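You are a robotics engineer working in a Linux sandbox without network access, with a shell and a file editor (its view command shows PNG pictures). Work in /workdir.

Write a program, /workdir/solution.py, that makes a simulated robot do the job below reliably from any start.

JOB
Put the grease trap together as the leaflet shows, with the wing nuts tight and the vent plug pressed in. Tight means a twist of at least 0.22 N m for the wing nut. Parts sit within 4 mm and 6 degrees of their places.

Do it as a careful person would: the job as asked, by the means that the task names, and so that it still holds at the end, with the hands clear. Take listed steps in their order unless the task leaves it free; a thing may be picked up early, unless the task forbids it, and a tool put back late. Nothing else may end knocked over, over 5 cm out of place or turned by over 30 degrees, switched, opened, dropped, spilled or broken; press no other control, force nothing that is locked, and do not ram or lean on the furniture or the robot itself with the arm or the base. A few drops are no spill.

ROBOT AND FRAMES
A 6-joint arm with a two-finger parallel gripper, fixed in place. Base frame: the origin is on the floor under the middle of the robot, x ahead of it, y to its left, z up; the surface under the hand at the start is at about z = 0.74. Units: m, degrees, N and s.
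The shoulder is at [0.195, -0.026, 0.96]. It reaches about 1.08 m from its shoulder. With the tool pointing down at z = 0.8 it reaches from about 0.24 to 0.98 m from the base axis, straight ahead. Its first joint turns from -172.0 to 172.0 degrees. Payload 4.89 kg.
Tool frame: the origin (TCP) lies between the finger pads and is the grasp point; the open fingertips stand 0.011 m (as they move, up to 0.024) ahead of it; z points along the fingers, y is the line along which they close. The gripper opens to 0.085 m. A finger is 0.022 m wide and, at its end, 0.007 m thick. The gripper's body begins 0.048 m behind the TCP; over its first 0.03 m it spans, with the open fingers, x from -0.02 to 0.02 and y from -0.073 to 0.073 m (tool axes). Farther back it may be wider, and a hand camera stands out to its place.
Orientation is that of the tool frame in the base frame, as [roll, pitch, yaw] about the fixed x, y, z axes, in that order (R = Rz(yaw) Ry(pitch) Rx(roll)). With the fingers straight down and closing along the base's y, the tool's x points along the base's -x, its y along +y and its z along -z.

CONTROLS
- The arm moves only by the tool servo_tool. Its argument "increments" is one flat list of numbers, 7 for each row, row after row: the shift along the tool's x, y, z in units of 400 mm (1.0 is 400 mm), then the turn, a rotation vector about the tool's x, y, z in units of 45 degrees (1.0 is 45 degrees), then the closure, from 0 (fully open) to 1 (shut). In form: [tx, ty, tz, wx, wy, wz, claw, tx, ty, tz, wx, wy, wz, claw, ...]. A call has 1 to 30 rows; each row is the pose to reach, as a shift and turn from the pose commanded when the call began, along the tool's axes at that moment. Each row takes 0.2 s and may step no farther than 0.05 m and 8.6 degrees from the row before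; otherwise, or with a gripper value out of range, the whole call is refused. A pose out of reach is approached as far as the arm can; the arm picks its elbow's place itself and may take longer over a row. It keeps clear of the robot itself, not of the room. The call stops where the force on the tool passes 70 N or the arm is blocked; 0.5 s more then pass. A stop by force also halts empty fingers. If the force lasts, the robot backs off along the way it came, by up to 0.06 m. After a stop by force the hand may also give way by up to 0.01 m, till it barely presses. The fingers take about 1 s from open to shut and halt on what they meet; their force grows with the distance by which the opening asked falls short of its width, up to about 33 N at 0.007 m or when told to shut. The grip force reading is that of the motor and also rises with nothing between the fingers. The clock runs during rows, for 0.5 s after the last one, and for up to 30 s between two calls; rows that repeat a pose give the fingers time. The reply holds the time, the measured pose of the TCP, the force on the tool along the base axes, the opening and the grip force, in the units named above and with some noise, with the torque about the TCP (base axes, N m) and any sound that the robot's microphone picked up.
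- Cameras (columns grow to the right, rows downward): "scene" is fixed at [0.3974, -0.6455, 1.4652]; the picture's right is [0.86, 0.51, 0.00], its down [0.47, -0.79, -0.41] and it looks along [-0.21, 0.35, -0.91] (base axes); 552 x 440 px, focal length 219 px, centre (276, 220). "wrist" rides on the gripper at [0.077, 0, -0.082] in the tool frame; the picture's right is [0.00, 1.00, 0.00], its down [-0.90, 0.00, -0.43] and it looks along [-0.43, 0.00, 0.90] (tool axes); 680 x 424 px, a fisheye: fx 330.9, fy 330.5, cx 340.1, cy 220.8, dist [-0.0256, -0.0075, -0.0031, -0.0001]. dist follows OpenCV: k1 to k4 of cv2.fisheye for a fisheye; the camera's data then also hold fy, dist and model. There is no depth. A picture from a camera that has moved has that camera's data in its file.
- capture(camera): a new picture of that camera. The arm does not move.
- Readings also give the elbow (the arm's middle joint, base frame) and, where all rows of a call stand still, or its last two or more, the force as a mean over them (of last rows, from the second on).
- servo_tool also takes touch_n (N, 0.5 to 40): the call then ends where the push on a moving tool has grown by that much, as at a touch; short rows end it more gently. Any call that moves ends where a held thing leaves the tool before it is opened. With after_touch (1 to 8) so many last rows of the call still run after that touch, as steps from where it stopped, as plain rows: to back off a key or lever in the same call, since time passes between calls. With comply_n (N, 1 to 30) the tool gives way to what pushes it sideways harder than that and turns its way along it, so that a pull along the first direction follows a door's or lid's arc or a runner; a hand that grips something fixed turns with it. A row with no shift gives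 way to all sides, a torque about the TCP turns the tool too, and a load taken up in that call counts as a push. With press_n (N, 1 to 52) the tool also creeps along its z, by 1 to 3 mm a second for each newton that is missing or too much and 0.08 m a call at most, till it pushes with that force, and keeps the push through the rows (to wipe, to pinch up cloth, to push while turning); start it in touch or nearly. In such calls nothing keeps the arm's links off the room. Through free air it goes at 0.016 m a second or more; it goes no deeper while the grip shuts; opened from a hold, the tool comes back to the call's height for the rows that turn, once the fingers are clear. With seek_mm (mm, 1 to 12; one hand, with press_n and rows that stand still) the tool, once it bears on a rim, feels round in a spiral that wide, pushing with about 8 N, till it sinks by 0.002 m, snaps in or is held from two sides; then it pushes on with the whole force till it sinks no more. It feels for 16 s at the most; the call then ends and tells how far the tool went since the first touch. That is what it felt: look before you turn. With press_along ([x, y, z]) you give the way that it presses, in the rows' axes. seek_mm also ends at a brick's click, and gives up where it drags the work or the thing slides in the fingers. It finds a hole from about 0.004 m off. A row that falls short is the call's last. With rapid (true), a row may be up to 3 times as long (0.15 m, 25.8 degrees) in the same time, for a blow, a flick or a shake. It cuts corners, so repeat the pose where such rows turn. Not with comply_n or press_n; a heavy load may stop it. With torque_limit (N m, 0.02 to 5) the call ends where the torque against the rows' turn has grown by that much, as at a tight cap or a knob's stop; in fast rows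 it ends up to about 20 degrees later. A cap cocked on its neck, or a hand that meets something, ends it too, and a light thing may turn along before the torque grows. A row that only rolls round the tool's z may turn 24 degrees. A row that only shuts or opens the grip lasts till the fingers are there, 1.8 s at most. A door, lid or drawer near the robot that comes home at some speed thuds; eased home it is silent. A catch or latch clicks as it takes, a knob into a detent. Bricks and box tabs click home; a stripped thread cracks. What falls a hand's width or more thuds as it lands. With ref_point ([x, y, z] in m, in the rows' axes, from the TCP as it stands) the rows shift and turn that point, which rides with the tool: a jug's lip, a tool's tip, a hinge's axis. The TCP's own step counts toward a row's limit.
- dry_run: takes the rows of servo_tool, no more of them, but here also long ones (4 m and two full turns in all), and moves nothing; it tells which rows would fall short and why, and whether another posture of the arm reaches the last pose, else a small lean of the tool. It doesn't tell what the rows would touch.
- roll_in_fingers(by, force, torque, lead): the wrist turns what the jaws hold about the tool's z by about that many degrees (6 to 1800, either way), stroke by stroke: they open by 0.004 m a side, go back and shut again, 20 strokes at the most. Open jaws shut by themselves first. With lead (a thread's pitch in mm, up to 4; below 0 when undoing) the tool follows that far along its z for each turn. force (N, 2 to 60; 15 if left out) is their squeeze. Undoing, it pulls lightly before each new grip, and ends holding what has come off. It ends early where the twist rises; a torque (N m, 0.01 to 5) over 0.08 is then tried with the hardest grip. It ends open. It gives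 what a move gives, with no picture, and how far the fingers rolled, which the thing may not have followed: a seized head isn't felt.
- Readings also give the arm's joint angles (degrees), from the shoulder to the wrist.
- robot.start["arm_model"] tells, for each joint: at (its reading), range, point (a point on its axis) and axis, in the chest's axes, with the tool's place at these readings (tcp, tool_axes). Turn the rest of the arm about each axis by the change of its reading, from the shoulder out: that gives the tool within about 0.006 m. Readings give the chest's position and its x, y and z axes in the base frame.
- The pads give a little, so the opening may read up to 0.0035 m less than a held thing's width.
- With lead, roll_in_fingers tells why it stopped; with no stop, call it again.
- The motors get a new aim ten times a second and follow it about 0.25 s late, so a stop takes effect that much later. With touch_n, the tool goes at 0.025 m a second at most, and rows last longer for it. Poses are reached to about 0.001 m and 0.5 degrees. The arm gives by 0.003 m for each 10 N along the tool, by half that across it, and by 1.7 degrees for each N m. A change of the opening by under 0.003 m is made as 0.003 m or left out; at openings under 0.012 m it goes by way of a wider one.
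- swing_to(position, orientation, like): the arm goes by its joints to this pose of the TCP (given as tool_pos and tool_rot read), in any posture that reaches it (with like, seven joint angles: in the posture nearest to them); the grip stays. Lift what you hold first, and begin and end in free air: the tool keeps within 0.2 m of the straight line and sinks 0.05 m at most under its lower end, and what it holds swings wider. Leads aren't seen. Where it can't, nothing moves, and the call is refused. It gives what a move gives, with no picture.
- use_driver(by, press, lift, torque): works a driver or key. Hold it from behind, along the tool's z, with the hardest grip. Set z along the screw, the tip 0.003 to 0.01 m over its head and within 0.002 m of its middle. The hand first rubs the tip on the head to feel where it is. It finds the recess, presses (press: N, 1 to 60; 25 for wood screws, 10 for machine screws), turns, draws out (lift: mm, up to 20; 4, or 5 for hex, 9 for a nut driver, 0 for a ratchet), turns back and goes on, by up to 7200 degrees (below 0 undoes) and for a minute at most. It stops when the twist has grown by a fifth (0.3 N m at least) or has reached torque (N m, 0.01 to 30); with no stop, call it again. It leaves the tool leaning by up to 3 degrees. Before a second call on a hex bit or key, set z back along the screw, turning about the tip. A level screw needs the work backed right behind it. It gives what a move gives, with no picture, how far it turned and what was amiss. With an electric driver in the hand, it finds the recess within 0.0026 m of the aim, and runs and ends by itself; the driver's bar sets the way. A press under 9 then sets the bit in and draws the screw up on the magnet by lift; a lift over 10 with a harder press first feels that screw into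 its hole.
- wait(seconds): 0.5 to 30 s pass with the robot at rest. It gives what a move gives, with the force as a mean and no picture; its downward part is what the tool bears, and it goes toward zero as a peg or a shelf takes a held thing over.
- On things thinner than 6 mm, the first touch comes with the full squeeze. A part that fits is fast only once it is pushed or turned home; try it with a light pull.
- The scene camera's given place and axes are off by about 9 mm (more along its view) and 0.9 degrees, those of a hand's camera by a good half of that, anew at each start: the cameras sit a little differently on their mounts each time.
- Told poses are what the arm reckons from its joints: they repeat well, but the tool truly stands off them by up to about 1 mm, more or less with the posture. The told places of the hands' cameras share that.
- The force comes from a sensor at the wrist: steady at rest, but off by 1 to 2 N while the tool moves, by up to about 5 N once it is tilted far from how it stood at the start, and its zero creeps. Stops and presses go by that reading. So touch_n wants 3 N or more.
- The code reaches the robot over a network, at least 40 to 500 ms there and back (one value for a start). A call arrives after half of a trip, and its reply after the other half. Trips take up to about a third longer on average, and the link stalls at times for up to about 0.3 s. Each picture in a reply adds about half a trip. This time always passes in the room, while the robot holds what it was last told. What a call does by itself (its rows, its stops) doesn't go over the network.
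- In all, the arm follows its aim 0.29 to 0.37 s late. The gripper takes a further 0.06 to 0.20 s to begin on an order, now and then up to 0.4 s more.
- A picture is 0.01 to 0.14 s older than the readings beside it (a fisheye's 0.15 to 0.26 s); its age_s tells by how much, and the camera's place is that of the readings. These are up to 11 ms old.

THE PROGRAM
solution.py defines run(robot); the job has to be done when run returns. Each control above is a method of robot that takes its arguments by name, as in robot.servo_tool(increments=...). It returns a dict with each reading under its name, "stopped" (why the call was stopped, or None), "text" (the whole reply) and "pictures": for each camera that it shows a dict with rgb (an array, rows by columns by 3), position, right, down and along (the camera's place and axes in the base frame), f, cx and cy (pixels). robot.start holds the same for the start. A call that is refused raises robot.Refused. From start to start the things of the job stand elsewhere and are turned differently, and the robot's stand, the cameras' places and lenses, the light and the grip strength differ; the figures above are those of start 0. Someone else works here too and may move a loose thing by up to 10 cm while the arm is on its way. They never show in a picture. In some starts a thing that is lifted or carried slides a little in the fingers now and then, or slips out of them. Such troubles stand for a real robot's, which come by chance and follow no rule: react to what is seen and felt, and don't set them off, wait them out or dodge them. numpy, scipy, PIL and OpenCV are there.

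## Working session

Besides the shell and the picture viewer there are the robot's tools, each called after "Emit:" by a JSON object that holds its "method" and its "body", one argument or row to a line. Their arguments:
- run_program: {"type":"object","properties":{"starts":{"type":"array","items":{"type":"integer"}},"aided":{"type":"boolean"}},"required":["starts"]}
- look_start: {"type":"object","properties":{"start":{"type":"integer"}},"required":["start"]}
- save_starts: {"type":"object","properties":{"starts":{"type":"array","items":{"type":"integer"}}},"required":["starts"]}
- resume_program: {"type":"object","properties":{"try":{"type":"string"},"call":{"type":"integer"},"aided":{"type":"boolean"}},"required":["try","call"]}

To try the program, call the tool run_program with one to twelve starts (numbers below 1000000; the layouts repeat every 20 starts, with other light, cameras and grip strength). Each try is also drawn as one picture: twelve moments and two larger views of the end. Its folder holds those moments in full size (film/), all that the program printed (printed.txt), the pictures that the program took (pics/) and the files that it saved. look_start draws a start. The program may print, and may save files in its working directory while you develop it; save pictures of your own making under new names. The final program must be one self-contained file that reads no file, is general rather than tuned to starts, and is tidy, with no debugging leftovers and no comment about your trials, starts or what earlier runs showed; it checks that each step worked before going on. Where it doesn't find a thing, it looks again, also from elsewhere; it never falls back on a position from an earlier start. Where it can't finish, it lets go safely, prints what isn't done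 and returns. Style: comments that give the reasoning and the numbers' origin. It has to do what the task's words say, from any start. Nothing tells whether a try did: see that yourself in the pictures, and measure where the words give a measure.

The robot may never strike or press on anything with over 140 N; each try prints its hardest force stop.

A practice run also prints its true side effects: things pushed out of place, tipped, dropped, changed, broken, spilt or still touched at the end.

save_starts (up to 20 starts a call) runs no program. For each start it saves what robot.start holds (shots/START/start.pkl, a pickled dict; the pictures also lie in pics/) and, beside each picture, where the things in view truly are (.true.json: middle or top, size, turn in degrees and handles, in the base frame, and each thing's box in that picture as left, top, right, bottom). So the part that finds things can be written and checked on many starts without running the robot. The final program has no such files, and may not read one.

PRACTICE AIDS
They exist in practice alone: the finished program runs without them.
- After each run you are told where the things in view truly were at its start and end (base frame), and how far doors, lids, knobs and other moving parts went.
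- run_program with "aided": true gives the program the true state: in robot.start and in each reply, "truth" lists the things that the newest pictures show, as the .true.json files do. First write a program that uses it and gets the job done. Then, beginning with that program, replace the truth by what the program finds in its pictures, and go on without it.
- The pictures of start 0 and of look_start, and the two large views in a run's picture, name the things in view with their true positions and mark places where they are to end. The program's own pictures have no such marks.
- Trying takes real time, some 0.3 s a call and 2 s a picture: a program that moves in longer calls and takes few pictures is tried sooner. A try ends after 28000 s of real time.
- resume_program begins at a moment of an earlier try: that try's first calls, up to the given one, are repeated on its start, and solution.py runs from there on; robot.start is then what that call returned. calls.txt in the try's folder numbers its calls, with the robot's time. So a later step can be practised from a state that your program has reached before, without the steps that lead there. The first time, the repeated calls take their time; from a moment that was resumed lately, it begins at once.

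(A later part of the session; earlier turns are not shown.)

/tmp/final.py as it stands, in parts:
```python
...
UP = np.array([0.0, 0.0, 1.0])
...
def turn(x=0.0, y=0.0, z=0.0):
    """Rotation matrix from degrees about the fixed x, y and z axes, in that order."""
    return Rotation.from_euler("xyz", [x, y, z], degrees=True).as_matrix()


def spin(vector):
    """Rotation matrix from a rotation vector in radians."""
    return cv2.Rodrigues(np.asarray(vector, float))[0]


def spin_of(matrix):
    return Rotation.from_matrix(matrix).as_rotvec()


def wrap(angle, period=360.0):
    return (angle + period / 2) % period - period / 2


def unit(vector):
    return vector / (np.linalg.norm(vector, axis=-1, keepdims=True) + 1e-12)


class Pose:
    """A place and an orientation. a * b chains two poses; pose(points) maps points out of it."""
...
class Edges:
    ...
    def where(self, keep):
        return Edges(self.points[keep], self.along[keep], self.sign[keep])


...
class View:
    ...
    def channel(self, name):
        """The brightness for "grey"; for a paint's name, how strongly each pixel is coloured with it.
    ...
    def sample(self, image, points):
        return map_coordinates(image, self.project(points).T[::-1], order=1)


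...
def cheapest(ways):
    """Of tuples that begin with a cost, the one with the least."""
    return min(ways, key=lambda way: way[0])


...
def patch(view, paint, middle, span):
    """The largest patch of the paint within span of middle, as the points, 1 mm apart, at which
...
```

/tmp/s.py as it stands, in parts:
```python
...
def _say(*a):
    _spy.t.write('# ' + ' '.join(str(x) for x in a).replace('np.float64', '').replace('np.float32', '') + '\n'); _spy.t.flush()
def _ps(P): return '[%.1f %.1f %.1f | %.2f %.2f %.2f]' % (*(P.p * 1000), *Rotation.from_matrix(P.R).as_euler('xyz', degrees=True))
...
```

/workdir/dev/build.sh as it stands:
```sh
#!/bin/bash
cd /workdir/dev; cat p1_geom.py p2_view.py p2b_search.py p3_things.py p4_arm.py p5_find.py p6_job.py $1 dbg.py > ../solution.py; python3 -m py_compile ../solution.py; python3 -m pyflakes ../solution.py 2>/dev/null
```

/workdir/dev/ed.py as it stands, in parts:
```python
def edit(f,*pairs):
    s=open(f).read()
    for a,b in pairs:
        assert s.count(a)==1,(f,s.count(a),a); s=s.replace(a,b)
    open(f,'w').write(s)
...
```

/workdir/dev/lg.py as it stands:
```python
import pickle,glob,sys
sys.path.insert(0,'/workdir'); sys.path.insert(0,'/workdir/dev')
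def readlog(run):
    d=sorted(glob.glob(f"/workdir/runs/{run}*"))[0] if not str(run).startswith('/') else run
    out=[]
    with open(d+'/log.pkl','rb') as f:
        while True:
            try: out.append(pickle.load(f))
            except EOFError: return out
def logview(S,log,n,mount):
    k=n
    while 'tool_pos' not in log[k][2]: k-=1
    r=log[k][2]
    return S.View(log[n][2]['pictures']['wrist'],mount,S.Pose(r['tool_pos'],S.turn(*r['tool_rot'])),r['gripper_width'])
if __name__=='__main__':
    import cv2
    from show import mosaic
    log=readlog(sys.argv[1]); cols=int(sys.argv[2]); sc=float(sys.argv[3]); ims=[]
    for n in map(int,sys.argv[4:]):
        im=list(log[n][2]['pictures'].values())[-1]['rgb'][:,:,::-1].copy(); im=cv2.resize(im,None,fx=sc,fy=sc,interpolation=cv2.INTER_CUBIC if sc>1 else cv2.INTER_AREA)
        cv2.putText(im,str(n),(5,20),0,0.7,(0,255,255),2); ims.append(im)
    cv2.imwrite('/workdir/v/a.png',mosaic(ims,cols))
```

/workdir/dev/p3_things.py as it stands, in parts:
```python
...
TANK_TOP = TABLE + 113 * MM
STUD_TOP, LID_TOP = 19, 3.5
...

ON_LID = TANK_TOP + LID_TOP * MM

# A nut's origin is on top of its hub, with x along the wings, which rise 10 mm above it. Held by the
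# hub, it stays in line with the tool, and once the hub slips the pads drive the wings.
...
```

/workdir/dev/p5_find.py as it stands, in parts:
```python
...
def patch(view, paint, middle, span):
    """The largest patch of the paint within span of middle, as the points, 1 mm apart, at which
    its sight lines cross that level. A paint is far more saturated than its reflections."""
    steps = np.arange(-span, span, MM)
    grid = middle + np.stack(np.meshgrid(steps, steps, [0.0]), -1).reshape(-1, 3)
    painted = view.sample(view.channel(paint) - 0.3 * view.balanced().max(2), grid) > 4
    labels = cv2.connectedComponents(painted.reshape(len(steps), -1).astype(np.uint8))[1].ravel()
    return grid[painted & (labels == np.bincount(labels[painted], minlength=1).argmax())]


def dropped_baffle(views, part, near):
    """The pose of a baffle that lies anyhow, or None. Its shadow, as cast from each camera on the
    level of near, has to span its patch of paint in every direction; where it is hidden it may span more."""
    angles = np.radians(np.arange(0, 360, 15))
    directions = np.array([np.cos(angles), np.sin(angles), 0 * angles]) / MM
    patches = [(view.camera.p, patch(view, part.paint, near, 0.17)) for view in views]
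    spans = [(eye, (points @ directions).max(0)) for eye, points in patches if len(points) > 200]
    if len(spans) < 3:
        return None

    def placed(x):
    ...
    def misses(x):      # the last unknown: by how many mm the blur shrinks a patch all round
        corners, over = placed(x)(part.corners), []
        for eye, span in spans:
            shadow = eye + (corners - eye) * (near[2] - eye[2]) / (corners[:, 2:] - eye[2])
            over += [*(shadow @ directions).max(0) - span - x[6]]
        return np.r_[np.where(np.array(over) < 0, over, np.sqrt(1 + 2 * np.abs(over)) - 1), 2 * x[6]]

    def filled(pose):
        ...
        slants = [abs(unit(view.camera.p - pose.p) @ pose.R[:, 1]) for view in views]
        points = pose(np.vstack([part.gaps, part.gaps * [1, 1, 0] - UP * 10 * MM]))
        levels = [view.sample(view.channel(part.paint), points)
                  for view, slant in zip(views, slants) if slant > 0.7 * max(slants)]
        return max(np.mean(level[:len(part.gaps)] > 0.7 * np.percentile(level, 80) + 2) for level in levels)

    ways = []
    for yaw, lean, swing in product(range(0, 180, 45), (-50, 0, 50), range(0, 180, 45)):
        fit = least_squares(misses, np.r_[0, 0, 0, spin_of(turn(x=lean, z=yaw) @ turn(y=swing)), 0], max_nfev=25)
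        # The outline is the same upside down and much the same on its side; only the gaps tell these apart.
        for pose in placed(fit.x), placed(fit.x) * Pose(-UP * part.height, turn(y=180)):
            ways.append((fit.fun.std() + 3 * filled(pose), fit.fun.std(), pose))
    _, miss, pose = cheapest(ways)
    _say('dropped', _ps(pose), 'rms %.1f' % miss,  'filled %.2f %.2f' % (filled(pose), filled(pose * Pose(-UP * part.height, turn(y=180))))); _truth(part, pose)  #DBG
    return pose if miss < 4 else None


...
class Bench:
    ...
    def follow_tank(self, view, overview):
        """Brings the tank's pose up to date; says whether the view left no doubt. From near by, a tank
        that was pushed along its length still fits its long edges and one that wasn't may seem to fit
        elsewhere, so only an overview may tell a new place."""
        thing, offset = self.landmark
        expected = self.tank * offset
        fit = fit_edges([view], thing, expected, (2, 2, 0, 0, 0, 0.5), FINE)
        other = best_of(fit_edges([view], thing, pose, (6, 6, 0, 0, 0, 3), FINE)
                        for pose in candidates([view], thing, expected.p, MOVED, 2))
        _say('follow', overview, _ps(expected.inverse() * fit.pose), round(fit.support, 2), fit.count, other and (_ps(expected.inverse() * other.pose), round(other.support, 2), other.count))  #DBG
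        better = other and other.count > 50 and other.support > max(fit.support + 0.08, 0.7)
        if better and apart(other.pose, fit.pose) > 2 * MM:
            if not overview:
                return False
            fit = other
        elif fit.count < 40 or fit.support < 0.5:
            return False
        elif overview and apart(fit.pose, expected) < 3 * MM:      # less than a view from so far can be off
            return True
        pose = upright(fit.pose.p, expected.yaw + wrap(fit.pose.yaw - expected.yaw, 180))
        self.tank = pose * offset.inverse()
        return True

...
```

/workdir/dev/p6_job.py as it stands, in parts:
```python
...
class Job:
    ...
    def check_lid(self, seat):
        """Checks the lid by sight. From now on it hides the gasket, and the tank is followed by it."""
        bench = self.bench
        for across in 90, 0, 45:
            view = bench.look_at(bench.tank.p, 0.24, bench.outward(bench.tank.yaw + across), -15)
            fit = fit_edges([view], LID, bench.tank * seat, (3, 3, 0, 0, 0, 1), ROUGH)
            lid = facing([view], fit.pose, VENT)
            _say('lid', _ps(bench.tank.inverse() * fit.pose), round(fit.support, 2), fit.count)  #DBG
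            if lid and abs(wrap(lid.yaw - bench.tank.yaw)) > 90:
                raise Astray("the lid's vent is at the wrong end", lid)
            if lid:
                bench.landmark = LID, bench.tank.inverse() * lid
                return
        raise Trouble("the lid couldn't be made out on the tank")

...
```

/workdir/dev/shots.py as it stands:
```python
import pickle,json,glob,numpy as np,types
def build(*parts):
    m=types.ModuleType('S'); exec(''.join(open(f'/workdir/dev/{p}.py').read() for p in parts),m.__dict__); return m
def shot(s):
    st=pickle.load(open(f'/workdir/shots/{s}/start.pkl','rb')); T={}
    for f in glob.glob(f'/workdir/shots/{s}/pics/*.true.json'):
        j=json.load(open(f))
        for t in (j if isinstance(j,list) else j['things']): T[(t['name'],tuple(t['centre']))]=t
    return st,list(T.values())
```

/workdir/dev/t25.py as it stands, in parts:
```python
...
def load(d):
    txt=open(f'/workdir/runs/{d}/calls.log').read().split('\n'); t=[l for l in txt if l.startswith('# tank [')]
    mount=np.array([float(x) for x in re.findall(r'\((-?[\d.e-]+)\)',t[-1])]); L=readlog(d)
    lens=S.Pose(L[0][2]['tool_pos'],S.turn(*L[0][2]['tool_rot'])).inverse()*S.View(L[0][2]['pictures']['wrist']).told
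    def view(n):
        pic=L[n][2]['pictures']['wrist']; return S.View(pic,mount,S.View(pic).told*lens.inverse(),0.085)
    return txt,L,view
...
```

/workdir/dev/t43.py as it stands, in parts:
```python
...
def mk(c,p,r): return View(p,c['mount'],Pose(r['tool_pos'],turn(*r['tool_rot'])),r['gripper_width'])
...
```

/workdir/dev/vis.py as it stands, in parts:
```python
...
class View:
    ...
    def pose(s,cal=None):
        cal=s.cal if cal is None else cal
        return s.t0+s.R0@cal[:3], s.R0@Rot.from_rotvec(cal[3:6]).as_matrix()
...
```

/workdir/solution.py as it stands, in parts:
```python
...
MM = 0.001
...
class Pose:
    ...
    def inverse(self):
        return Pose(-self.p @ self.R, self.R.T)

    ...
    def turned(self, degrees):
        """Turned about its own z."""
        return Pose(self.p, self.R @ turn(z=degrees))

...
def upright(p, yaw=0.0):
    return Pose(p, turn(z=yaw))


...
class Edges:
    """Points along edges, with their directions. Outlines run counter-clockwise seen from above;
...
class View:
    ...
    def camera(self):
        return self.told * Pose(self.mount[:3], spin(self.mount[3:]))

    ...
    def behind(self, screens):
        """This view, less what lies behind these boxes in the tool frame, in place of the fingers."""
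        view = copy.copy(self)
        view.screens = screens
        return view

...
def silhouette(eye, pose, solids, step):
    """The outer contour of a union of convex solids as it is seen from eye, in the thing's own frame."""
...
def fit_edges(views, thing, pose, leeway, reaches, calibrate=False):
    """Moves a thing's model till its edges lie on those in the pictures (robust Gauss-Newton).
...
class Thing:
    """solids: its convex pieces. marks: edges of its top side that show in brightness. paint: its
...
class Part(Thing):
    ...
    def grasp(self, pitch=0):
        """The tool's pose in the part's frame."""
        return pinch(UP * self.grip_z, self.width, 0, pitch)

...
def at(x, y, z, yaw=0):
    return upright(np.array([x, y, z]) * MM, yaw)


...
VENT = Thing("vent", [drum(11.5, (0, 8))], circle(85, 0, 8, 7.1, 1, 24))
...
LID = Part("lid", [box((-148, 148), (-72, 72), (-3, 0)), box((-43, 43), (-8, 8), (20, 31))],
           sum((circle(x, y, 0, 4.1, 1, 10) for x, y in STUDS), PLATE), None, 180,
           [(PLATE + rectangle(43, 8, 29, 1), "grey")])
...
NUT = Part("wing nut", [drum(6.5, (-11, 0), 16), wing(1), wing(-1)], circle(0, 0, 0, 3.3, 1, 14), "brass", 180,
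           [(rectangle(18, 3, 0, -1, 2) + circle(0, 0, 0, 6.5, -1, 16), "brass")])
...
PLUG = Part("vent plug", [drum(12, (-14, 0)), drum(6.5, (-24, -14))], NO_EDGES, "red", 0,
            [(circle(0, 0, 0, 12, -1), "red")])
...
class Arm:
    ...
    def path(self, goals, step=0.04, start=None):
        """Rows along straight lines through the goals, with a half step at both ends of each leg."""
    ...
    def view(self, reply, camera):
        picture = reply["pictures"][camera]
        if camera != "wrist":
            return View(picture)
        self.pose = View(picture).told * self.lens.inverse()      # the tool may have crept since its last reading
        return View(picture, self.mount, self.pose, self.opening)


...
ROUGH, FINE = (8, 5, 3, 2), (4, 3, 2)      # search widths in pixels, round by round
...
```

View /workdir/v/a.png

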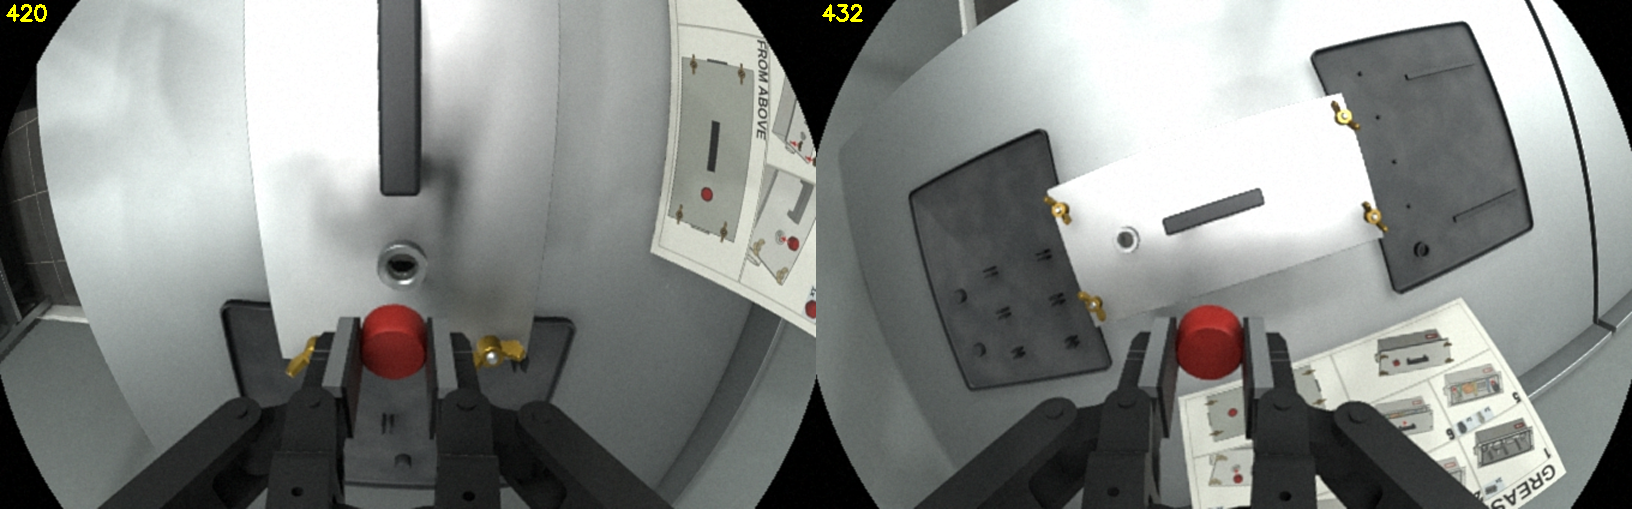

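```bash
cd /workdir/dev; cat > t47.py <<'E'
import sys,re,glob; sys.path.insert(0,'/workdir')
import numpy as np
from lg import *
import solution as S
from solution import *
from multiprocessing import Pool
num=lambda s:[float(x) for x in re.findall(r'-?\d+\.?\d*(?:e-?\d+)?',s)]
class Closed(Thing):
    def outlines(self, view, pose):
        h=silhouette(view.camera.p, pose, LID.solids[1:], 3*MM)
        return [(self.marks+Edges(h.points,h.along,1),'grey')]
M={'old':LID,'vent':Thing('l',LID.solids,LID.marks+VENT.marks),'hand':Closed('l',LID.solids,LID.marks),'both':Closed('l',LID.solids,LID.marks+VENT.marks)}
def one(d):
    L=open(d+'/calls.log').read().split('\n')
    if not any(l.startswith('# lid') for l in L): return []
    log=readlog(d)
    t=num([l for l in L if l.startswith('# tank [')][-1]); mount=np.array(t[-6:]); tank=upright(np.array(t[:3])/1e3,t[5])
    f=num([l for l in L if l.startswith('# facing cup')][-1])
    if f[1]>f[0]: tank=tank.turned(180)
    out=[]; cap=None; lid=None; part=None
    for l in L:
        if ' capture wrist' in l: cap=int(l.split()[0])
        if l.startswith('# plan'): part=PLUG if 'plug' in l else NUT
        if l.startswith('# lid'):
            v=logview(S,log,cap,mount); lid={k:fit_edges([v],m,tank*at(0,0,3.5),(3,3,0,0,0,1),ROUGH).pose for k,m in M.items()}
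        if lid and l.startswith('# follow False'):
            v=logview(S,log,cap,mount); v=v.behind(v.screens+[part.grasp().inverse()(part.corners)])
            r={}
            for k,m in M.items():
                fit=fit_edges([v],m,lid[k],(2,2,0,0,0,0.5),FINE)
                loc=lid[k].inverse()(v.tool.p)*[1,1,0]
                r[k]=np.r_[(lid[k].inverse()(fit.pose(loc))-loc)[:2]*1e3,fit.support,fit.count]
            out.append((d[-13:],part.name,r))
    return out
if __name__=='__main__':
    ds=sorted(sum((glob.glob(f'/workdir/runs/{b}_*') for b in ('016','019','021','026')),[]))
    with Pool(2) as p: res=sum(p.map(one,ds),[])
    for name in 'wing nut','vent plug':
        for k in M:
            a=np.array([r[k] for _,n,r in res if n==name])
            print(name,k,len(a),'mean',a.mean(0).round(2),'std',a.std(0).round(2),'max',np.abs(a[:,:2]).max(0).round(1),'min sup',a[:,2].min().round(2))
E
OMP_NUM_THREADS=1 python3 t47.py
```

```text
wing nut old 170 mean [-1.000e-02 -1.000e-02  7.700e-01  9.359e+01] std [ 0.47  0.59  0.09 22.22] max [1.5 1.7] min sup 0.47
wing nut vent 170 mean [ 7.0000e-02 -2.0000e-02  7.7000e-01  1.0689e+02] std [ 0.43  0.53  0.1  29.32] max [1.4 1.8] min sup 0.49
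wing nut hand 170 mean [-1.000e-02 -2.000e-02  7.000e-01  1.478e+02] std [ 0.48  0.6   0.09 46.57] max [1.6 1.8] min sup 0.48
wing nut both 170 mean [ 3.0000e-02 -6.0000e-02  7.0000e-01  1.6114e+02] std [ 0.46  0.59  0.08 54.02] max [1.5 1.7] min sup 0.48
vent plug old 45 mean [-0.6  -0.11  0.7  75.93] std [1.21 0.6  0.1  9.92] max [3.2 1.9] min sup 0.42
vent plug vent 45 mean [-0.25 -0.13  0.71 97.16] std [ 0.59  0.55  0.09 11.86] max [1.5 1.8] min sup 0.53
vent plug hand 45 mean [ 2.9000e-01 -5.0000e-02  7.7000e-01  1.2684e+02] std [ 0.52  0.59  0.06 11.61] max [1.3 2.2] min sup 0.63
vent plug both 45 mean [-1.6000e-01 -1.2000e-01  7.5000e-01  1.4864e+02] std [ 0.63  0.59  0.05 13.03] max [1.3 2. ] min sup 0.67
```

```bash
cd /workdir/dev; cat t42.py | head -5; python3 - <<'E'
import pickle,numpy as np
from lg import *
cases=pickle.load(open('fell.pkl','rb'))
print(cases[49].keys(), cases[49]['t'], len(cases[49]['views']), cases[49]['views'][0][1].keys())
log=readlog('026_start121')
mount=np.array([(0.00377), (0.00592), (-0.00927), (-0.00306), (0.00281), (-0.00456)])
if len(cases)==56:
    cases.append(dict(mount=mount,t=dict(name='yellow baffle',centre=np.array([0.121,-0.777,0.763]),foot_top_z=[0.744,0.782],tilt=-1),views=[(log[n][2]['pictures']['wrist'],log[n-1][2]) for n in (42,44,46,48)]))
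    pickle.dump(cases,open('fell.pkl','wb'))
E
OMP_NUM_THREADS=1 python3 t43.py
```

```text
import sys,os,numpy as np
sys.path.insert(0,'/workdir'); sys.path.insert(0,'/workdir/dev')
from solution import *
from shots import shot
from multiprocessing import Pool
dict_keys(['run', 't', 'mount', 'tank', 'views']) {'name': 'yellow baffle', 'centre': [0.714, -0.057, 0.839], 'size': [0.003, 0.107, 0.095], 'yaw': 3.0, 'tilt': 84, 'foot_top_z': [0.814, 0.865]} 4 dict_keys(['tool_pos', 'tool_rot', 'gripper_width'])
0 yellow err [-1.  0.  1.] z [-1.  2.] tilt 87 vs 88 ['rms 0.5 filled 0.00 1.00'] 1.5s
1 green err [-1.  1. -0.] z [-1.  1.] tilt 102 vs 100 ['rms 2.0 filled 0.00 1.00'] 1.4s
2 blue err [-1.  0.  1.] z [-1.  1.] tilt 90 vs 90 ['rms 1.7 filled 0.59 0.98'] 1.3s
4 yellow err [-1. -0. -1.] z [-0. -1.] tilt 97 vs 97 ['rms 0.5 filled 0.00 1.00'] 1.6s
5 blue err [-1. -1.  0.] z [0. 1.] tilt 13 vs 12 ['rms 0.7 filled 0.55 1.00'] 1.4s
7 yellow err [-1.  0.  2.] z [1. 1.] tilt 4 vs 4 ['rms 0.7 filled 0.01 1.00'] 1.3s
8 green err [-1. -1. -2.] z [-5.  1.] tilt 174 vs 176 ['rms 3.6 filled 0.01 0.81'] 1.3s
9 blue err [-0.  1. -0.] z [-1.  1.] tilt 90 vs 90 ['rms 0.7 filled 0.68 0.97'] 1.5s
11 yellow err [ 0. -1.  0.] z [0. 1.] tilt 40 vs 40 ['rms 0.9 filled 0.03 1.00'] 1.5s
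12 green err [ 0. -3.  0.] z [ 1. -1.] tilt 72 vs 71 ['rms 1.7 filled 0.01 0.81'] 1.5s
13 blue err [ 0. -2. -0.] z [-0.  1.] tilt 80 vs 81 ['rms 0.6 filled 0.62 1.00'] 1.4s
15 yellow err [-1. -1.  1.] z [-0.  1.] tilt 91 vs 90 ['rms 1.1 filled 0.00 1.00'] 1.3s
16 green err [ 0. -1. -2.] z [-3. -1.] tilt 90 vs 90 ['rms 0.9 filled 0.00 1.00'] 1.2s
17 blue err [ 1. -1. -1.] z [-1. -0.] tilt 89 vs 88 ['rms 1.0 filled 0.68 0.97'] 1.2s
19 yellow err [ 1. -1.  0.] z [-0. -0.] tilt 46 vs 46 ['rms 0.9 filled 0.00 1.00'] 1.3s
20 green err [ 1. -1. -1.] z [-1. -1.] tilt 72 vs 72 ['rms 0.5 filled 0.00 1.00'] 1.3s
23 yellow err [-1. -1. -0.] z [0. 1.] tilt 9 vs 9 ['rms 0.6 filled 0.00 1.00'] 1.3s
24 green err [-0. -2. -1.] z [-2. -1.] tilt 17 vs 16 ['rms 1.8 filled 0.00 1.00'] 1.3s
28 green err [-6. -1.  3.] z [2. 3.] tilt 89 vs 90 ['rms 2.4 filled 0.00 0.62'] 1.3s
29 blue err [-1.  1. -3.] z [-7. -1.] tilt 93 vs 90 ['rms 1.6 filled 0.71 1.00'] 1.3s
31 yellow err [ 0. -1. -0.] z [-0.  1.] tilt 4 vs 3 ['rms 0.7 filled 0.00 1.00'] 1.3s
32 green err [ 1. -2. -2.] z [-4. -2.] tilt 90 vs 90 ['rms 0.6 filled 0.00 1.00'] 1.4s
33 blue err [-0. -2. -1.] z [-1. -1.] tilt 89 vs 89 ['rms 0.5 filled 0.33 1.00'] 1.4s
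34 yellow err [ 1. -1. -1.] z [ 0. -2.] tilt 87 vs 86 ['rms 0.6 filled 0.00 1.00'] 1.3s
35 green err [ 0. -1. -3.] z [-3. -2.] tilt 96 vs 95 ['rms 0.6 filled 0.00 1.00'] 1.4s
36 blue err [-0. -0. -1.] z [-0. -1.] tilt 62 vs 62 ['rms 0.7 filled 0.67 1.00'] 1.4s
37 yellow err [-1. -1. -1.] z [-1. -1.] tilt 35 vs 35 ['rms 0.6 filled 0.00 1.00'] 1.3s
38 green err [ 0. -2.  0.] z [ 2. -2.] tilt 89 vs 87 ['rms 1.4 filled 0.00 1.00'] 1.7s
39 blue err [-0. -1. -1.] z [-0. -0.] tilt 2 vs 2 ['rms 0.7 filled 0.96 1.00'] 1.5s
40 yellow err [-0.  0. -1.] z [-1. -1.] tilt 6 vs 6 ['rms 0.6 filled 0.14 1.00'] 1.4s
41 green err [ 0. -0. -3.] z [-5.  0.] tilt 91 vs 90 ['rms 0.7 filled 0.00 1.00'] 1.5s
42 green err [ 1. -1. -1.] z [-4.  1.] tilt 91 vs 90 ['rms 0.7 filled 0.00 1.00'] 1.4s
43 blue err [ 0. -1.  2.] z [1. 2.] tilt 0 vs 0 ['rms 0.8 filled 0.40 1.00'] 1.4s
44 yellow err [-2.  0.  1.] z [1. 1.] tilt 43 vs 43 ['rms 0.8 filled 0.01 1.00'] 1.4s
45 green err [-4. -2.  7.] z [ 1. 12.] tilt 93 vs 90 ['rms 2.6 filled 0.00 1.00'] 1.6s
46 blue err [-1.  0.  1.] z [1. 1.] tilt 2 vs 3 ['rms 0.7 filled 0.47 1.00'] 1.4s
47 yellow err [ 1. -1.  1.] z [-1.  1.] tilt 5 vs 4 ['rms 0.7 filled 0.00 1.00'] 1.4s
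48 green err [-0. -0. -3.] z [-2. -2.] tilt 2 vs 2 ['rms 1.2 filled 0.00 1.00'] 1.3s
49 yellow err [-4. -2. 12.] z [31. -7.] tilt 87 vs 84 ['rms 2.8 filled 0.31 1.00'] 1.3s
50 green err [-0. -1. -1.] z [-1. -0.] tilt 97 vs 96 ['rms 0.8 filled 0.00 1.00'] 1.3s
51 yellow err [-0.  0. -1.] z [-1. -3.] tilt 27 vs 27 ['rms 0.6 filled 0.00 1.00'] 1.3s
52 green err [-1. -1.  5.] z [3. 6.] tilt 100 vs 91 ['rms 1.9 filled 0.01 1.00'] 1.5s
53 yellow err [-1. -1.  1.] z [1. 0.] tilt 45 vs 44 ['rms 0.7 filled 0.00 1.00'] 1.4s
54 green err [-0. -3. -0.] z [ 1. -1.] tilt 90 vs 90 ['rms 1.7 filled 0.00 1.00'] 1.4s
55 green err [ 1.  1. -1.] z [-1. -0.] tilt 90 vs 89 ['rms 0.7 filled 0.00 1.00'] 1.3s
56 yellow err [-6.  9. 19.] z [26. 12.] tilt 83 vs -1 ['rms 2.9 filled 0.52 0.64'] 1.4s
```

```bash
cd /workdir/dev; cat > t48.py <<'E'
from t43 import *
import os
V=os.environ.get('V','a')
def dropped(views, part, near):
    angles = np.radians(np.arange(0, 360, 15))
    directions = np.array([np.cos(angles), np.sin(angles), 0 * angles]) / MM
    patches = [(view.camera.p, patch(view, part.paint, near, 0.17)) for view in views]
    spans = [(eye, (points @ directions).max(0)) for eye, points in patches if len(points) > 200]
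    if len(spans) < 3:
        return None
    def placed(x):
        return Pose(near + x[:3] * 0.05, spin(x[3:6])) * Pose(UP * part.height / 2)
    def misses(x):
        corners, over = placed(x)(part.corners), []
        for eye, span in spans:
            shadow = eye + (corners - eye) * (near[2] - eye[2]) / (corners[:, 2:] - eye[2])
            over += [*(shadow @ directions).max(0) - span - x[6]]
        return np.r_[over, 2*x[6]]
    def filled(pose):
        slants = [abs(unit(view.camera.p - pose.p) @ pose.R[:, 1]) for view in views]
        points = pose(np.vstack([part.gaps, part.gaps * [1, 1, 0] - UP * 10 * MM]))
        levels = [view.sample(view.channel(part.paint), points)
                  for view, slant in zip(views, slants) if slant > 0.7 * max(slants)]
        return max(np.mean(level[:len(part.gaps)] > 0.7 * np.percentile(level, 80) + 2) for level in levels)
    ways = []
    for yaw, lean, swing in product(range(0, 180, 45), (-50, 0, 50), range(0, 180, 45)):
        x=np.r_[0, 0, 0, spin_of(turn(x=lean, z=yaw) @ turn(y=swing)), 0]
        if 'a' in V: fit = least_squares(misses, x, max_nfev=30, loss='cauchy', f_scale=2.0)
        if 's' in V: fit = least_squares(misses, x, max_nfev=30, loss='soft_l1', f_scale=1.0)
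        if 'b' in V:
            fit = least_squares(misses, x, max_nfev=10)
            fit = least_squares(misses, fit.x, max_nfev=25, loss='cauchy', f_scale=1.5)
        miss=np.sqrt(2*fit.cost/len(fit.fun))
        for pose in placed(fit.x), placed(fit.x) * Pose(-UP * part.height, turn(y=180)):
            ways.append((miss + 2 * filled(pose), miss, pose))
    _, miss, pose = cheapest(ways)
    sup=0
    if 'e' in V:
        f=fit_edges(views,part,pose,(5,5,5,4,4,4),FINE); pose=f.pose; sup=f.support
    return pose,miss,sup,filled(pose)
def one(i):
    c=cases[i]; part={'y':YELLOW,'g':GREEN,'b':BLUE}[c['t']['name'][0]]
    views=[mk(c,*v) for v in c['views']]; t=time.time()
    pose,*rest=dropped(views,part,np.r_[np.array(c['t']['centre'][:2])+[0.015,-0.01],0.82])
    z=pose(part.corners)[:,2]
    e=np.r_[(pose([0,0,-0.0475])-c['t']['centre'])*1e3,(np.array([z.min(),z.max()])-c['t']['foot_top_z'])*1e3]
    return f"{i} {part.paint} {e.round()} tilt {pose.tilt:.0f} vs {c['t']['tilt']} {np.round(rest,2)} {time.time()-t:.1f}s",np.abs(e).max(),abs(pose.tilt-c['t']['tilt'])
if __name__=='__main__':
    I=[i for i,c in enumerate(cases) if c['views'] and c['t']['name'][0]!='s']
    with Pool(2) as p: res=p.map(one,I)
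    print(V,'mean',np.mean([r[1] for r in res]).round(2))
    for r in res:
        if r[1]>3.5 or r[2]>3: print(r[0])
E
for v in a s b be se; do V=$v OMP_NUM_THREADS=1 python3 t48.py; done
```

```text
a mean 2.09
28 green [-4. -2. 13. 13. 12.] tilt 10 vs 90 [2.42 0.   0.  ] 2.0s
32 green [ 1. -1. -2. -5. -1.] tilt 91 vs 90 [0.77 0.   0.  ] 1.6s
41 green [ 0. -0. -2. -4.  0.] tilt 91 vs 90 [0.8 0.  0. ] 1.8s
42 green [ 1. -1. -2. -6.  1.] tilt 91 vs 90 [0.89 0.   0.  ] 1.6s
52 green [ 1. -1.  0. -1.  0.] tilt 94 vs 91 [1.74 0.   0.  ] 1.6s
56 yellow [-0.  2.  2.  2.  2.] tilt 110 vs -1 [1.85 0.   0.  ] 1.6s
s mean 3.75
8 green [ -4. -27.  -4. -21.  12.] tilt 106 vs 176 [4.24 0.   0.08] 1.9s
24 green [ 1. -3.  1. -2.  3.] tilt 19 vs 16 [2.18 0.   0.  ] 1.6s
28 green [-5. -2. 14. 16. 12.] tilt 10 vs 90 [2.73 0.   0.  ] 1.7s
32 green [ 1. -1. -2. -5. -1.] tilt 91 vs 90 [0.74 0.   0.  ] 1.6s
38 green [ 0. -2.  1.  4. -2.] tilt 90 vs 87 [1.66 0.   0.  ] 1.6s
41 green [ 0. -0. -2. -4.  0.] tilt 91 vs 90 [0.77 0.   0.  ] 1.7s
42 green [ 1. -1. -2. -6.  1.] tilt 91 vs 90 [0.85 0.   0.  ] 1.5s
45 green [-7. -9. 10. -1. 20.] tilt 95 vs 90 [3.11 0.   0.02] 1.5s
49 yellow [-1. -2.  2.  7. -4.] tilt 85 vs 84 [2.47 0.   0.  ] 1.4s
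52 green [-0. -2.  3.  3.  2.] tilt 97 vs 91 [2.25 0.   0.  ] 1.5s
56 yellow [-1.  3. 12. 19.  6.] tilt 98 vs -1 [2.39 0.   0.49] 1.9s
b mean 1.84
24 green [ 1. -3. -1.  0. -4.] tilt 18 vs 16 [1.7 0.  0. ] 1.7s
32 green [ 1. -1. -2. -4. -1.] tilt 91 vs 90 [0.73 0.   0.  ] 1.9s
41 green [ 0. -0. -2. -4.  0.] tilt 91 vs 90 [0.74 0.   0.  ] 1.7s
42 green [ 1. -1. -2. -6.  1.] tilt 91 vs 90 [0.83 0.   0.  ] 1.7s
52 green [ 1. -1. -0. -1.  0.] tilt 94 vs 91 [1.44 0.   0.  ] 2.0s
56 yellow [-0.  2.  2.  2.  1.] tilt 111 vs -1 [1.5 0.  0. ] 1.9s
be mean 1.18
56 yellow [-0.  2.  1.  1.  1.] tilt 112 vs -1 [1.5  0.93 0.  ] 2.0s
se mean 2.42
8 green [ -2. -18. -13. -28.   1.] tilt 102 vs 176 [4.24 0.13 0.44] 2.1s
28 green [-2.  2.  6. 11. -1.] tilt 2 vs 90 [2.73 0.39 0.04] 1.7s
45 green [-6. -8.  9. -4. 21.] tilt 94 vs 90 [3.11 0.43 0.  ] 1.6s
56 yellow [-1.  3.  2.  2.  2.] tilt 110 vs -1 [2.39 0.71 0.  ] 1.8s
```

```bash
cd /workdir/dev; sed -i 's/if r\[1\]>3.5 or r\[2\]>3: print/if r[1]>float(os.environ.get("T",3.5)) or r[2]>3: print/' t48.py; V=be T=-1 OMP_NUM_THREADS=1 python3 t48.py
```

```text
be mean 1.18
0 yellow [-1.  1. -0. -1. -0.] tilt 88 vs 88 [0.54 0.98 0.  ] 1.9s
1 green [-1.  1. -1. -1. -1.] tilt 100 vs 100 [1.48 0.79 0.  ] 1.9s
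2 blue [-0.  1. -0. -1. -0.] tilt 90 vs 90 [1.18 0.89 0.59] 2.2s
4 yellow [-1. -0. -0. -0. -0.] tilt 97 vs 97 [0.58 0.99 0.  ] 1.7s
5 blue [-1. -0. -1. -0. -0.] tilt 12 vs 12 [0.76 0.88 0.52] 1.6s
7 yellow [-0.  0.  1.  0.  0.] tilt 4 vs 4 [0.75 0.93 0.  ] 1.8s
8 green [-1.  1. -0. -1. -1.] tilt 176 vs 176 [2.2  0.55 0.  ] 2.0s
9 blue [-1.  1.  0. -0.  1.] tilt 90 vs 90 [0.69 0.95 0.68] 1.8s
11 yellow [ 0. -0. -0.  0.  1.] tilt 40 vs 40 [0.98 0.94 0.01] 2.0s
12 green [ 0. -0.  1.  0. -0.] tilt 71 vs 71 [1.56 0.58 0.  ] 1.9s
13 blue [-0. -1. -0. -0.  1.] tilt 81 vs 81 [0.65 0.98 0.6 ] 2.0s
15 yellow [-1. -0.  0. -1. -0.] tilt 90 vs 90 [0.83 0.94 0.  ] 1.9s
16 green [-1. -0. -1. -1. -1.] tilt 90 vs 90 [0.9  0.81 0.  ] 1.9s
17 blue [-0. -0. -1. -1. -0.] tilt 88 vs 88 [0.85 0.93 0.69] 2.1s
19 yellow [ 1. -1.  0. -0. -0.] tilt 46 vs 46 [0.91 0.86 0.  ] 1.6s
20 green [ 1. -1. -0. -1. -0.] tilt 72 vs 72 [0.58 0.81 0.  ] 1.8s
23 yellow [-0. -1. -1. -1. -0.] tilt 9 vs 9 [0.65 0.92 0.  ] 1.5s
24 green [-0. -1.  1.  0. -0.] tilt 16 vs 16 [1.7  0.65 0.  ] 1.4s
28 green [-1. -0.  1. -0.  0.] tilt 90 vs 90 [1.98 0.61 0.03] 2.1s
29 blue [-0.  0. -0. -1. -0.] tilt 90 vs 90 [0.96 0.99 0.67] 1.8s
31 yellow [ 0. -0. -0.  0.  0.] tilt 3 vs 3 [0.84 0.95 0.  ] 1.5s
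32 green [ 1. -1. -0. -1. -1.] tilt 90 vs 90 [0.73 0.81 0.  ] 1.8s
33 blue [ 1. -1. -0. -2. -0.] tilt 89 vs 89 [0.57 0.98 0.31] 1.6s
34 yellow [ 0. -1. -1. -1. -0.] tilt 86 vs 86 [0.64 0.99 0.  ] 1.3s
35 green [ 0. -1. -1. -2. -0.] tilt 95 vs 95 [0.67 0.81 0.  ] 1.7s
36 blue [-0. -0. -1. -0. -1.] tilt 62 vs 62 [0.82 0.91 0.67] 1.6s
37 yellow [-1. -0. -1. -1. -1.] tilt 35 vs 35 [0.62 1.   0.  ] 1.5s
38 green [-0. -1. -1. -1.  0.] tilt 87 vs 87 [1.15 0.74 0.  ] 1.9s
39 blue [-1. -1. -1. -1.  0.] tilt 2 vs 2 [0.78 0.88 0.93] 1.6s
40 yellow [-0.  0. -0. -0. -1.] tilt 5 vs 6 [0.63 0.89 0.12] 1.5s
41 green [-0.  0. -2. -3. -0.] tilt 90 vs 90 [0.74 0.8  0.  ] 1.7s
42 green [ 1. -1. -1. -1. -1.] tilt 90 vs 90 [0.83 0.81 0.  ] 1.6s
43 blue [ 0. -1.  2.  1.  1.] tilt 0 vs 0 [1.04 0.85 0.48] 1.8s
44 yellow [-2.  1.  0.  0. -0.] tilt 43 vs 43 [0.81 0.98 0.  ] 1.6s
45 green [-2.  0.  1. -1.  1.] tilt 90 vs 90 [1.85 0.59 0.  ] 1.9s
46 blue [-1.  0. -0.  0.  0.] tilt 3 vs 3 [0.84 0.86 0.59] 1.6s
47 yellow [ 1. -1.  1.  0.  0.] tilt 4 vs 4 [0.74 0.95 0.  ] 1.5s
48 green [ 0. -0. -1. -0.  0.] tilt 1 vs 2 [1.19 0.76 0.  ] 1.6s
49 yellow [-0. -1.  0. -0. -0.] tilt 83 vs 84 [1.55 0.99 0.  ] 1.9s
50 green [ 0. -1. -1. -2. -0.] tilt 97 vs 96 [0.82 0.8  0.  ] 1.9s
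51 yellow [ 0.  0. -1. -2. -2.] tilt 27 vs 27 [0.66 0.97 0.  ] 1.5s
52 green [ 1.  0. -1. -2. -2.] tilt 91 vs 91 [1.44 0.71 0.  ] 2.0s
53 yellow [-1. -1.  0. -0. -1.] tilt 44 vs 44 [0.76 0.97 0.  ] 1.7s
54 green [-1. -1. -0. -1.  0.] tilt 90 vs 90 [1.46 0.67 0.  ] 1.8s
55 green [ 1.  1. -1. -1. -0.] tilt 89 vs 89 [0.78 0.8  0.  ] 1.8s
56 yellow [-0.  2.  1.  1.  1.] tilt 112 vs -1 [1.5  0.93 0.  ] 1.9s
```

```bash
cd /workdir/dev; cat ed.py; python3 - <<'E'
from ed import edit
edit('p5_find.py',
('''    """The pose of a baffle that lies anyhow, or None. Its shadow, as cast from each camera on the
    level of near, has to span its patch of paint in every direction; where it is hidden it may span more."""''',
'''    """The pose of a baffle that lies anyhow, or None. Its shadow, as cast from each camera on the level
    of near, has to span its patch of paint in most directions: it may be part hidden, or mirrored in steel."""'''),
('''        return np.r_[np.where(np.array(over) < 0, over, np.sqrt(1 + 2 * np.abs(over)) - 1), 2 * x[6]]
''','''        return np.r_[over, 2 * x[6]]
'''),
('''        fit = least_squares(misses, np.r_[0, 0, 0, spin_of(turn(x=lean, z=yaw) @ turn(y=swing)), 0], max_nfev=25)
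''','''        fit = least_squares(misses, np.r_[0, 0, 0, spin_of(turn(x=lean, z=yaw) @ turn(y=swing)), 0], max_nfev=10)
        fit = least_squares(misses, fit.x, max_nfev=25, loss="cauchy", f_scale=1.5)
'''),
('''            ways.append((fit.fun.std() + 3 * filled(pose), fit.fun.std(), pose))
    _, miss, pose = cheapest(ways)
    _say('dropped', _ps(pose), 'rms %.1f' % miss,''','''            ways.append((np.sqrt(2 * fit.cost / len(fit.fun)) + 2 * filled(pose), pose))
    fit = fit_edges(views, part, cheapest(ways)[1], (5, 5, 5, 4, 4, 4), FINE)
    pose = fit.pose; _say('dropped', _ps(pose), 'support %.2f' % fit.support,'''),
('''    return pose if miss < 4 else None''','''    return fit.pose if fit.support > 0.4 else None'''),
('''its sight lines cross that level. A paint is far more saturated than its reflections."""''','''its sight lines cross that level. A paint is far more saturated than its glow on the bench."""'''),
)
edit('p3_things.py',
('''
ON_LID = TANK_TOP + LID_TOP * MM
''','''
# Seen from close over the closed tank, the lid's ends are out of the picture, and only the vent fixes it lengthwise.
CLOSED_TANK = Thing("closed tank", LID.solids, LID.marks + VENT.marks, cues=LID.cues + VENT.cues)
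ON_LID = TANK_TOP + LID_TOP * MM
'''))
edit('p6_job.py',('bench.landmark = LID, bench','bench.landmark = CLOSED_TANK, bench'))
edit('p5_find.py',('''        pose = upright(fit.pose.p, expected.yaw + wrap(fit.pose.yaw - expected.yaw, 180))''','''        pose = upright(fit.pose.p, expected.yaw + wrap(fit.pose.yaw - expected.yaw, 180))'''))
E
./build.sh; OMP_NUM_THREADS=1 python3 t43.py | tail -9; cat ../runs/026_start121/calls.txt | sed -n 34,42p
```

```text
def edit(f,*pairs):
    s=open(f).read()
    for a,b in pairs:
        assert s.count(a)==1,(f,s.count(a),a); s=s.replace(a,b)
    open(f,'w').write(s)
def between(f,a,b,new):
    s=open(f).read(); i=s.index(a); j=s.index(b,i); open(f,'w').write(s[:i]+new+s[j:])
48 green err [ 0. -0. -1.] z [-0.  0.] tilt 1 vs 2 ['support 0.76 filled 0.00 1.00'] 1.5s
49 yellow err [-0. -1.  0.] z [-0. -0.] tilt 83 vs 84 ['support 0.99 filled 0.00 1.00'] 2.0s
50 green err [ 0. -1. -1.] z [-2. -0.] tilt 97 vs 96 ['support 0.80 filled 0.00 1.00'] 1.8s
51 yellow err [ 0.  0. -1.] z [-2. -2.] tilt 27 vs 27 ['support 0.97 filled 0.00 1.00'] 1.4s
52 green err [ 1.  0. -1.] z [-2. -2.] tilt 91 vs 91 ['support 0.71 filled 0.00 1.00'] 2.1s
53 yellow err [-1. -1.  0.] z [-0. -1.] tilt 44 vs 44 ['support 0.97 filled 0.01 1.00'] 1.6s
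54 green err [-1. -1. -0.] z [-1.  0.] tilt 90 vs 90 ['support 0.67 filled 0.00 1.00'] 1.9s
55 green err [ 1.  1. -1.] z [-1. -0.] tilt 89 vs 89 ['support 0.80 filled 0.00 1.00'] 1.8s
56 yellow err [-0.  2.  1.] z [1. 1.] tilt 112 vs -1 ['support 0.93 filled 0.00 1.00'] 1.8s
34 96.9 s capture
35 99.2 s servo_tool
36 101.1 s servo_tool
37 102.7 s servo_tool
38 103.6 s servo_tool
39 108.0 s servo_tool
40 108.1 s capture
41 113.8 s servo_tool
42 114.0 s capture
```

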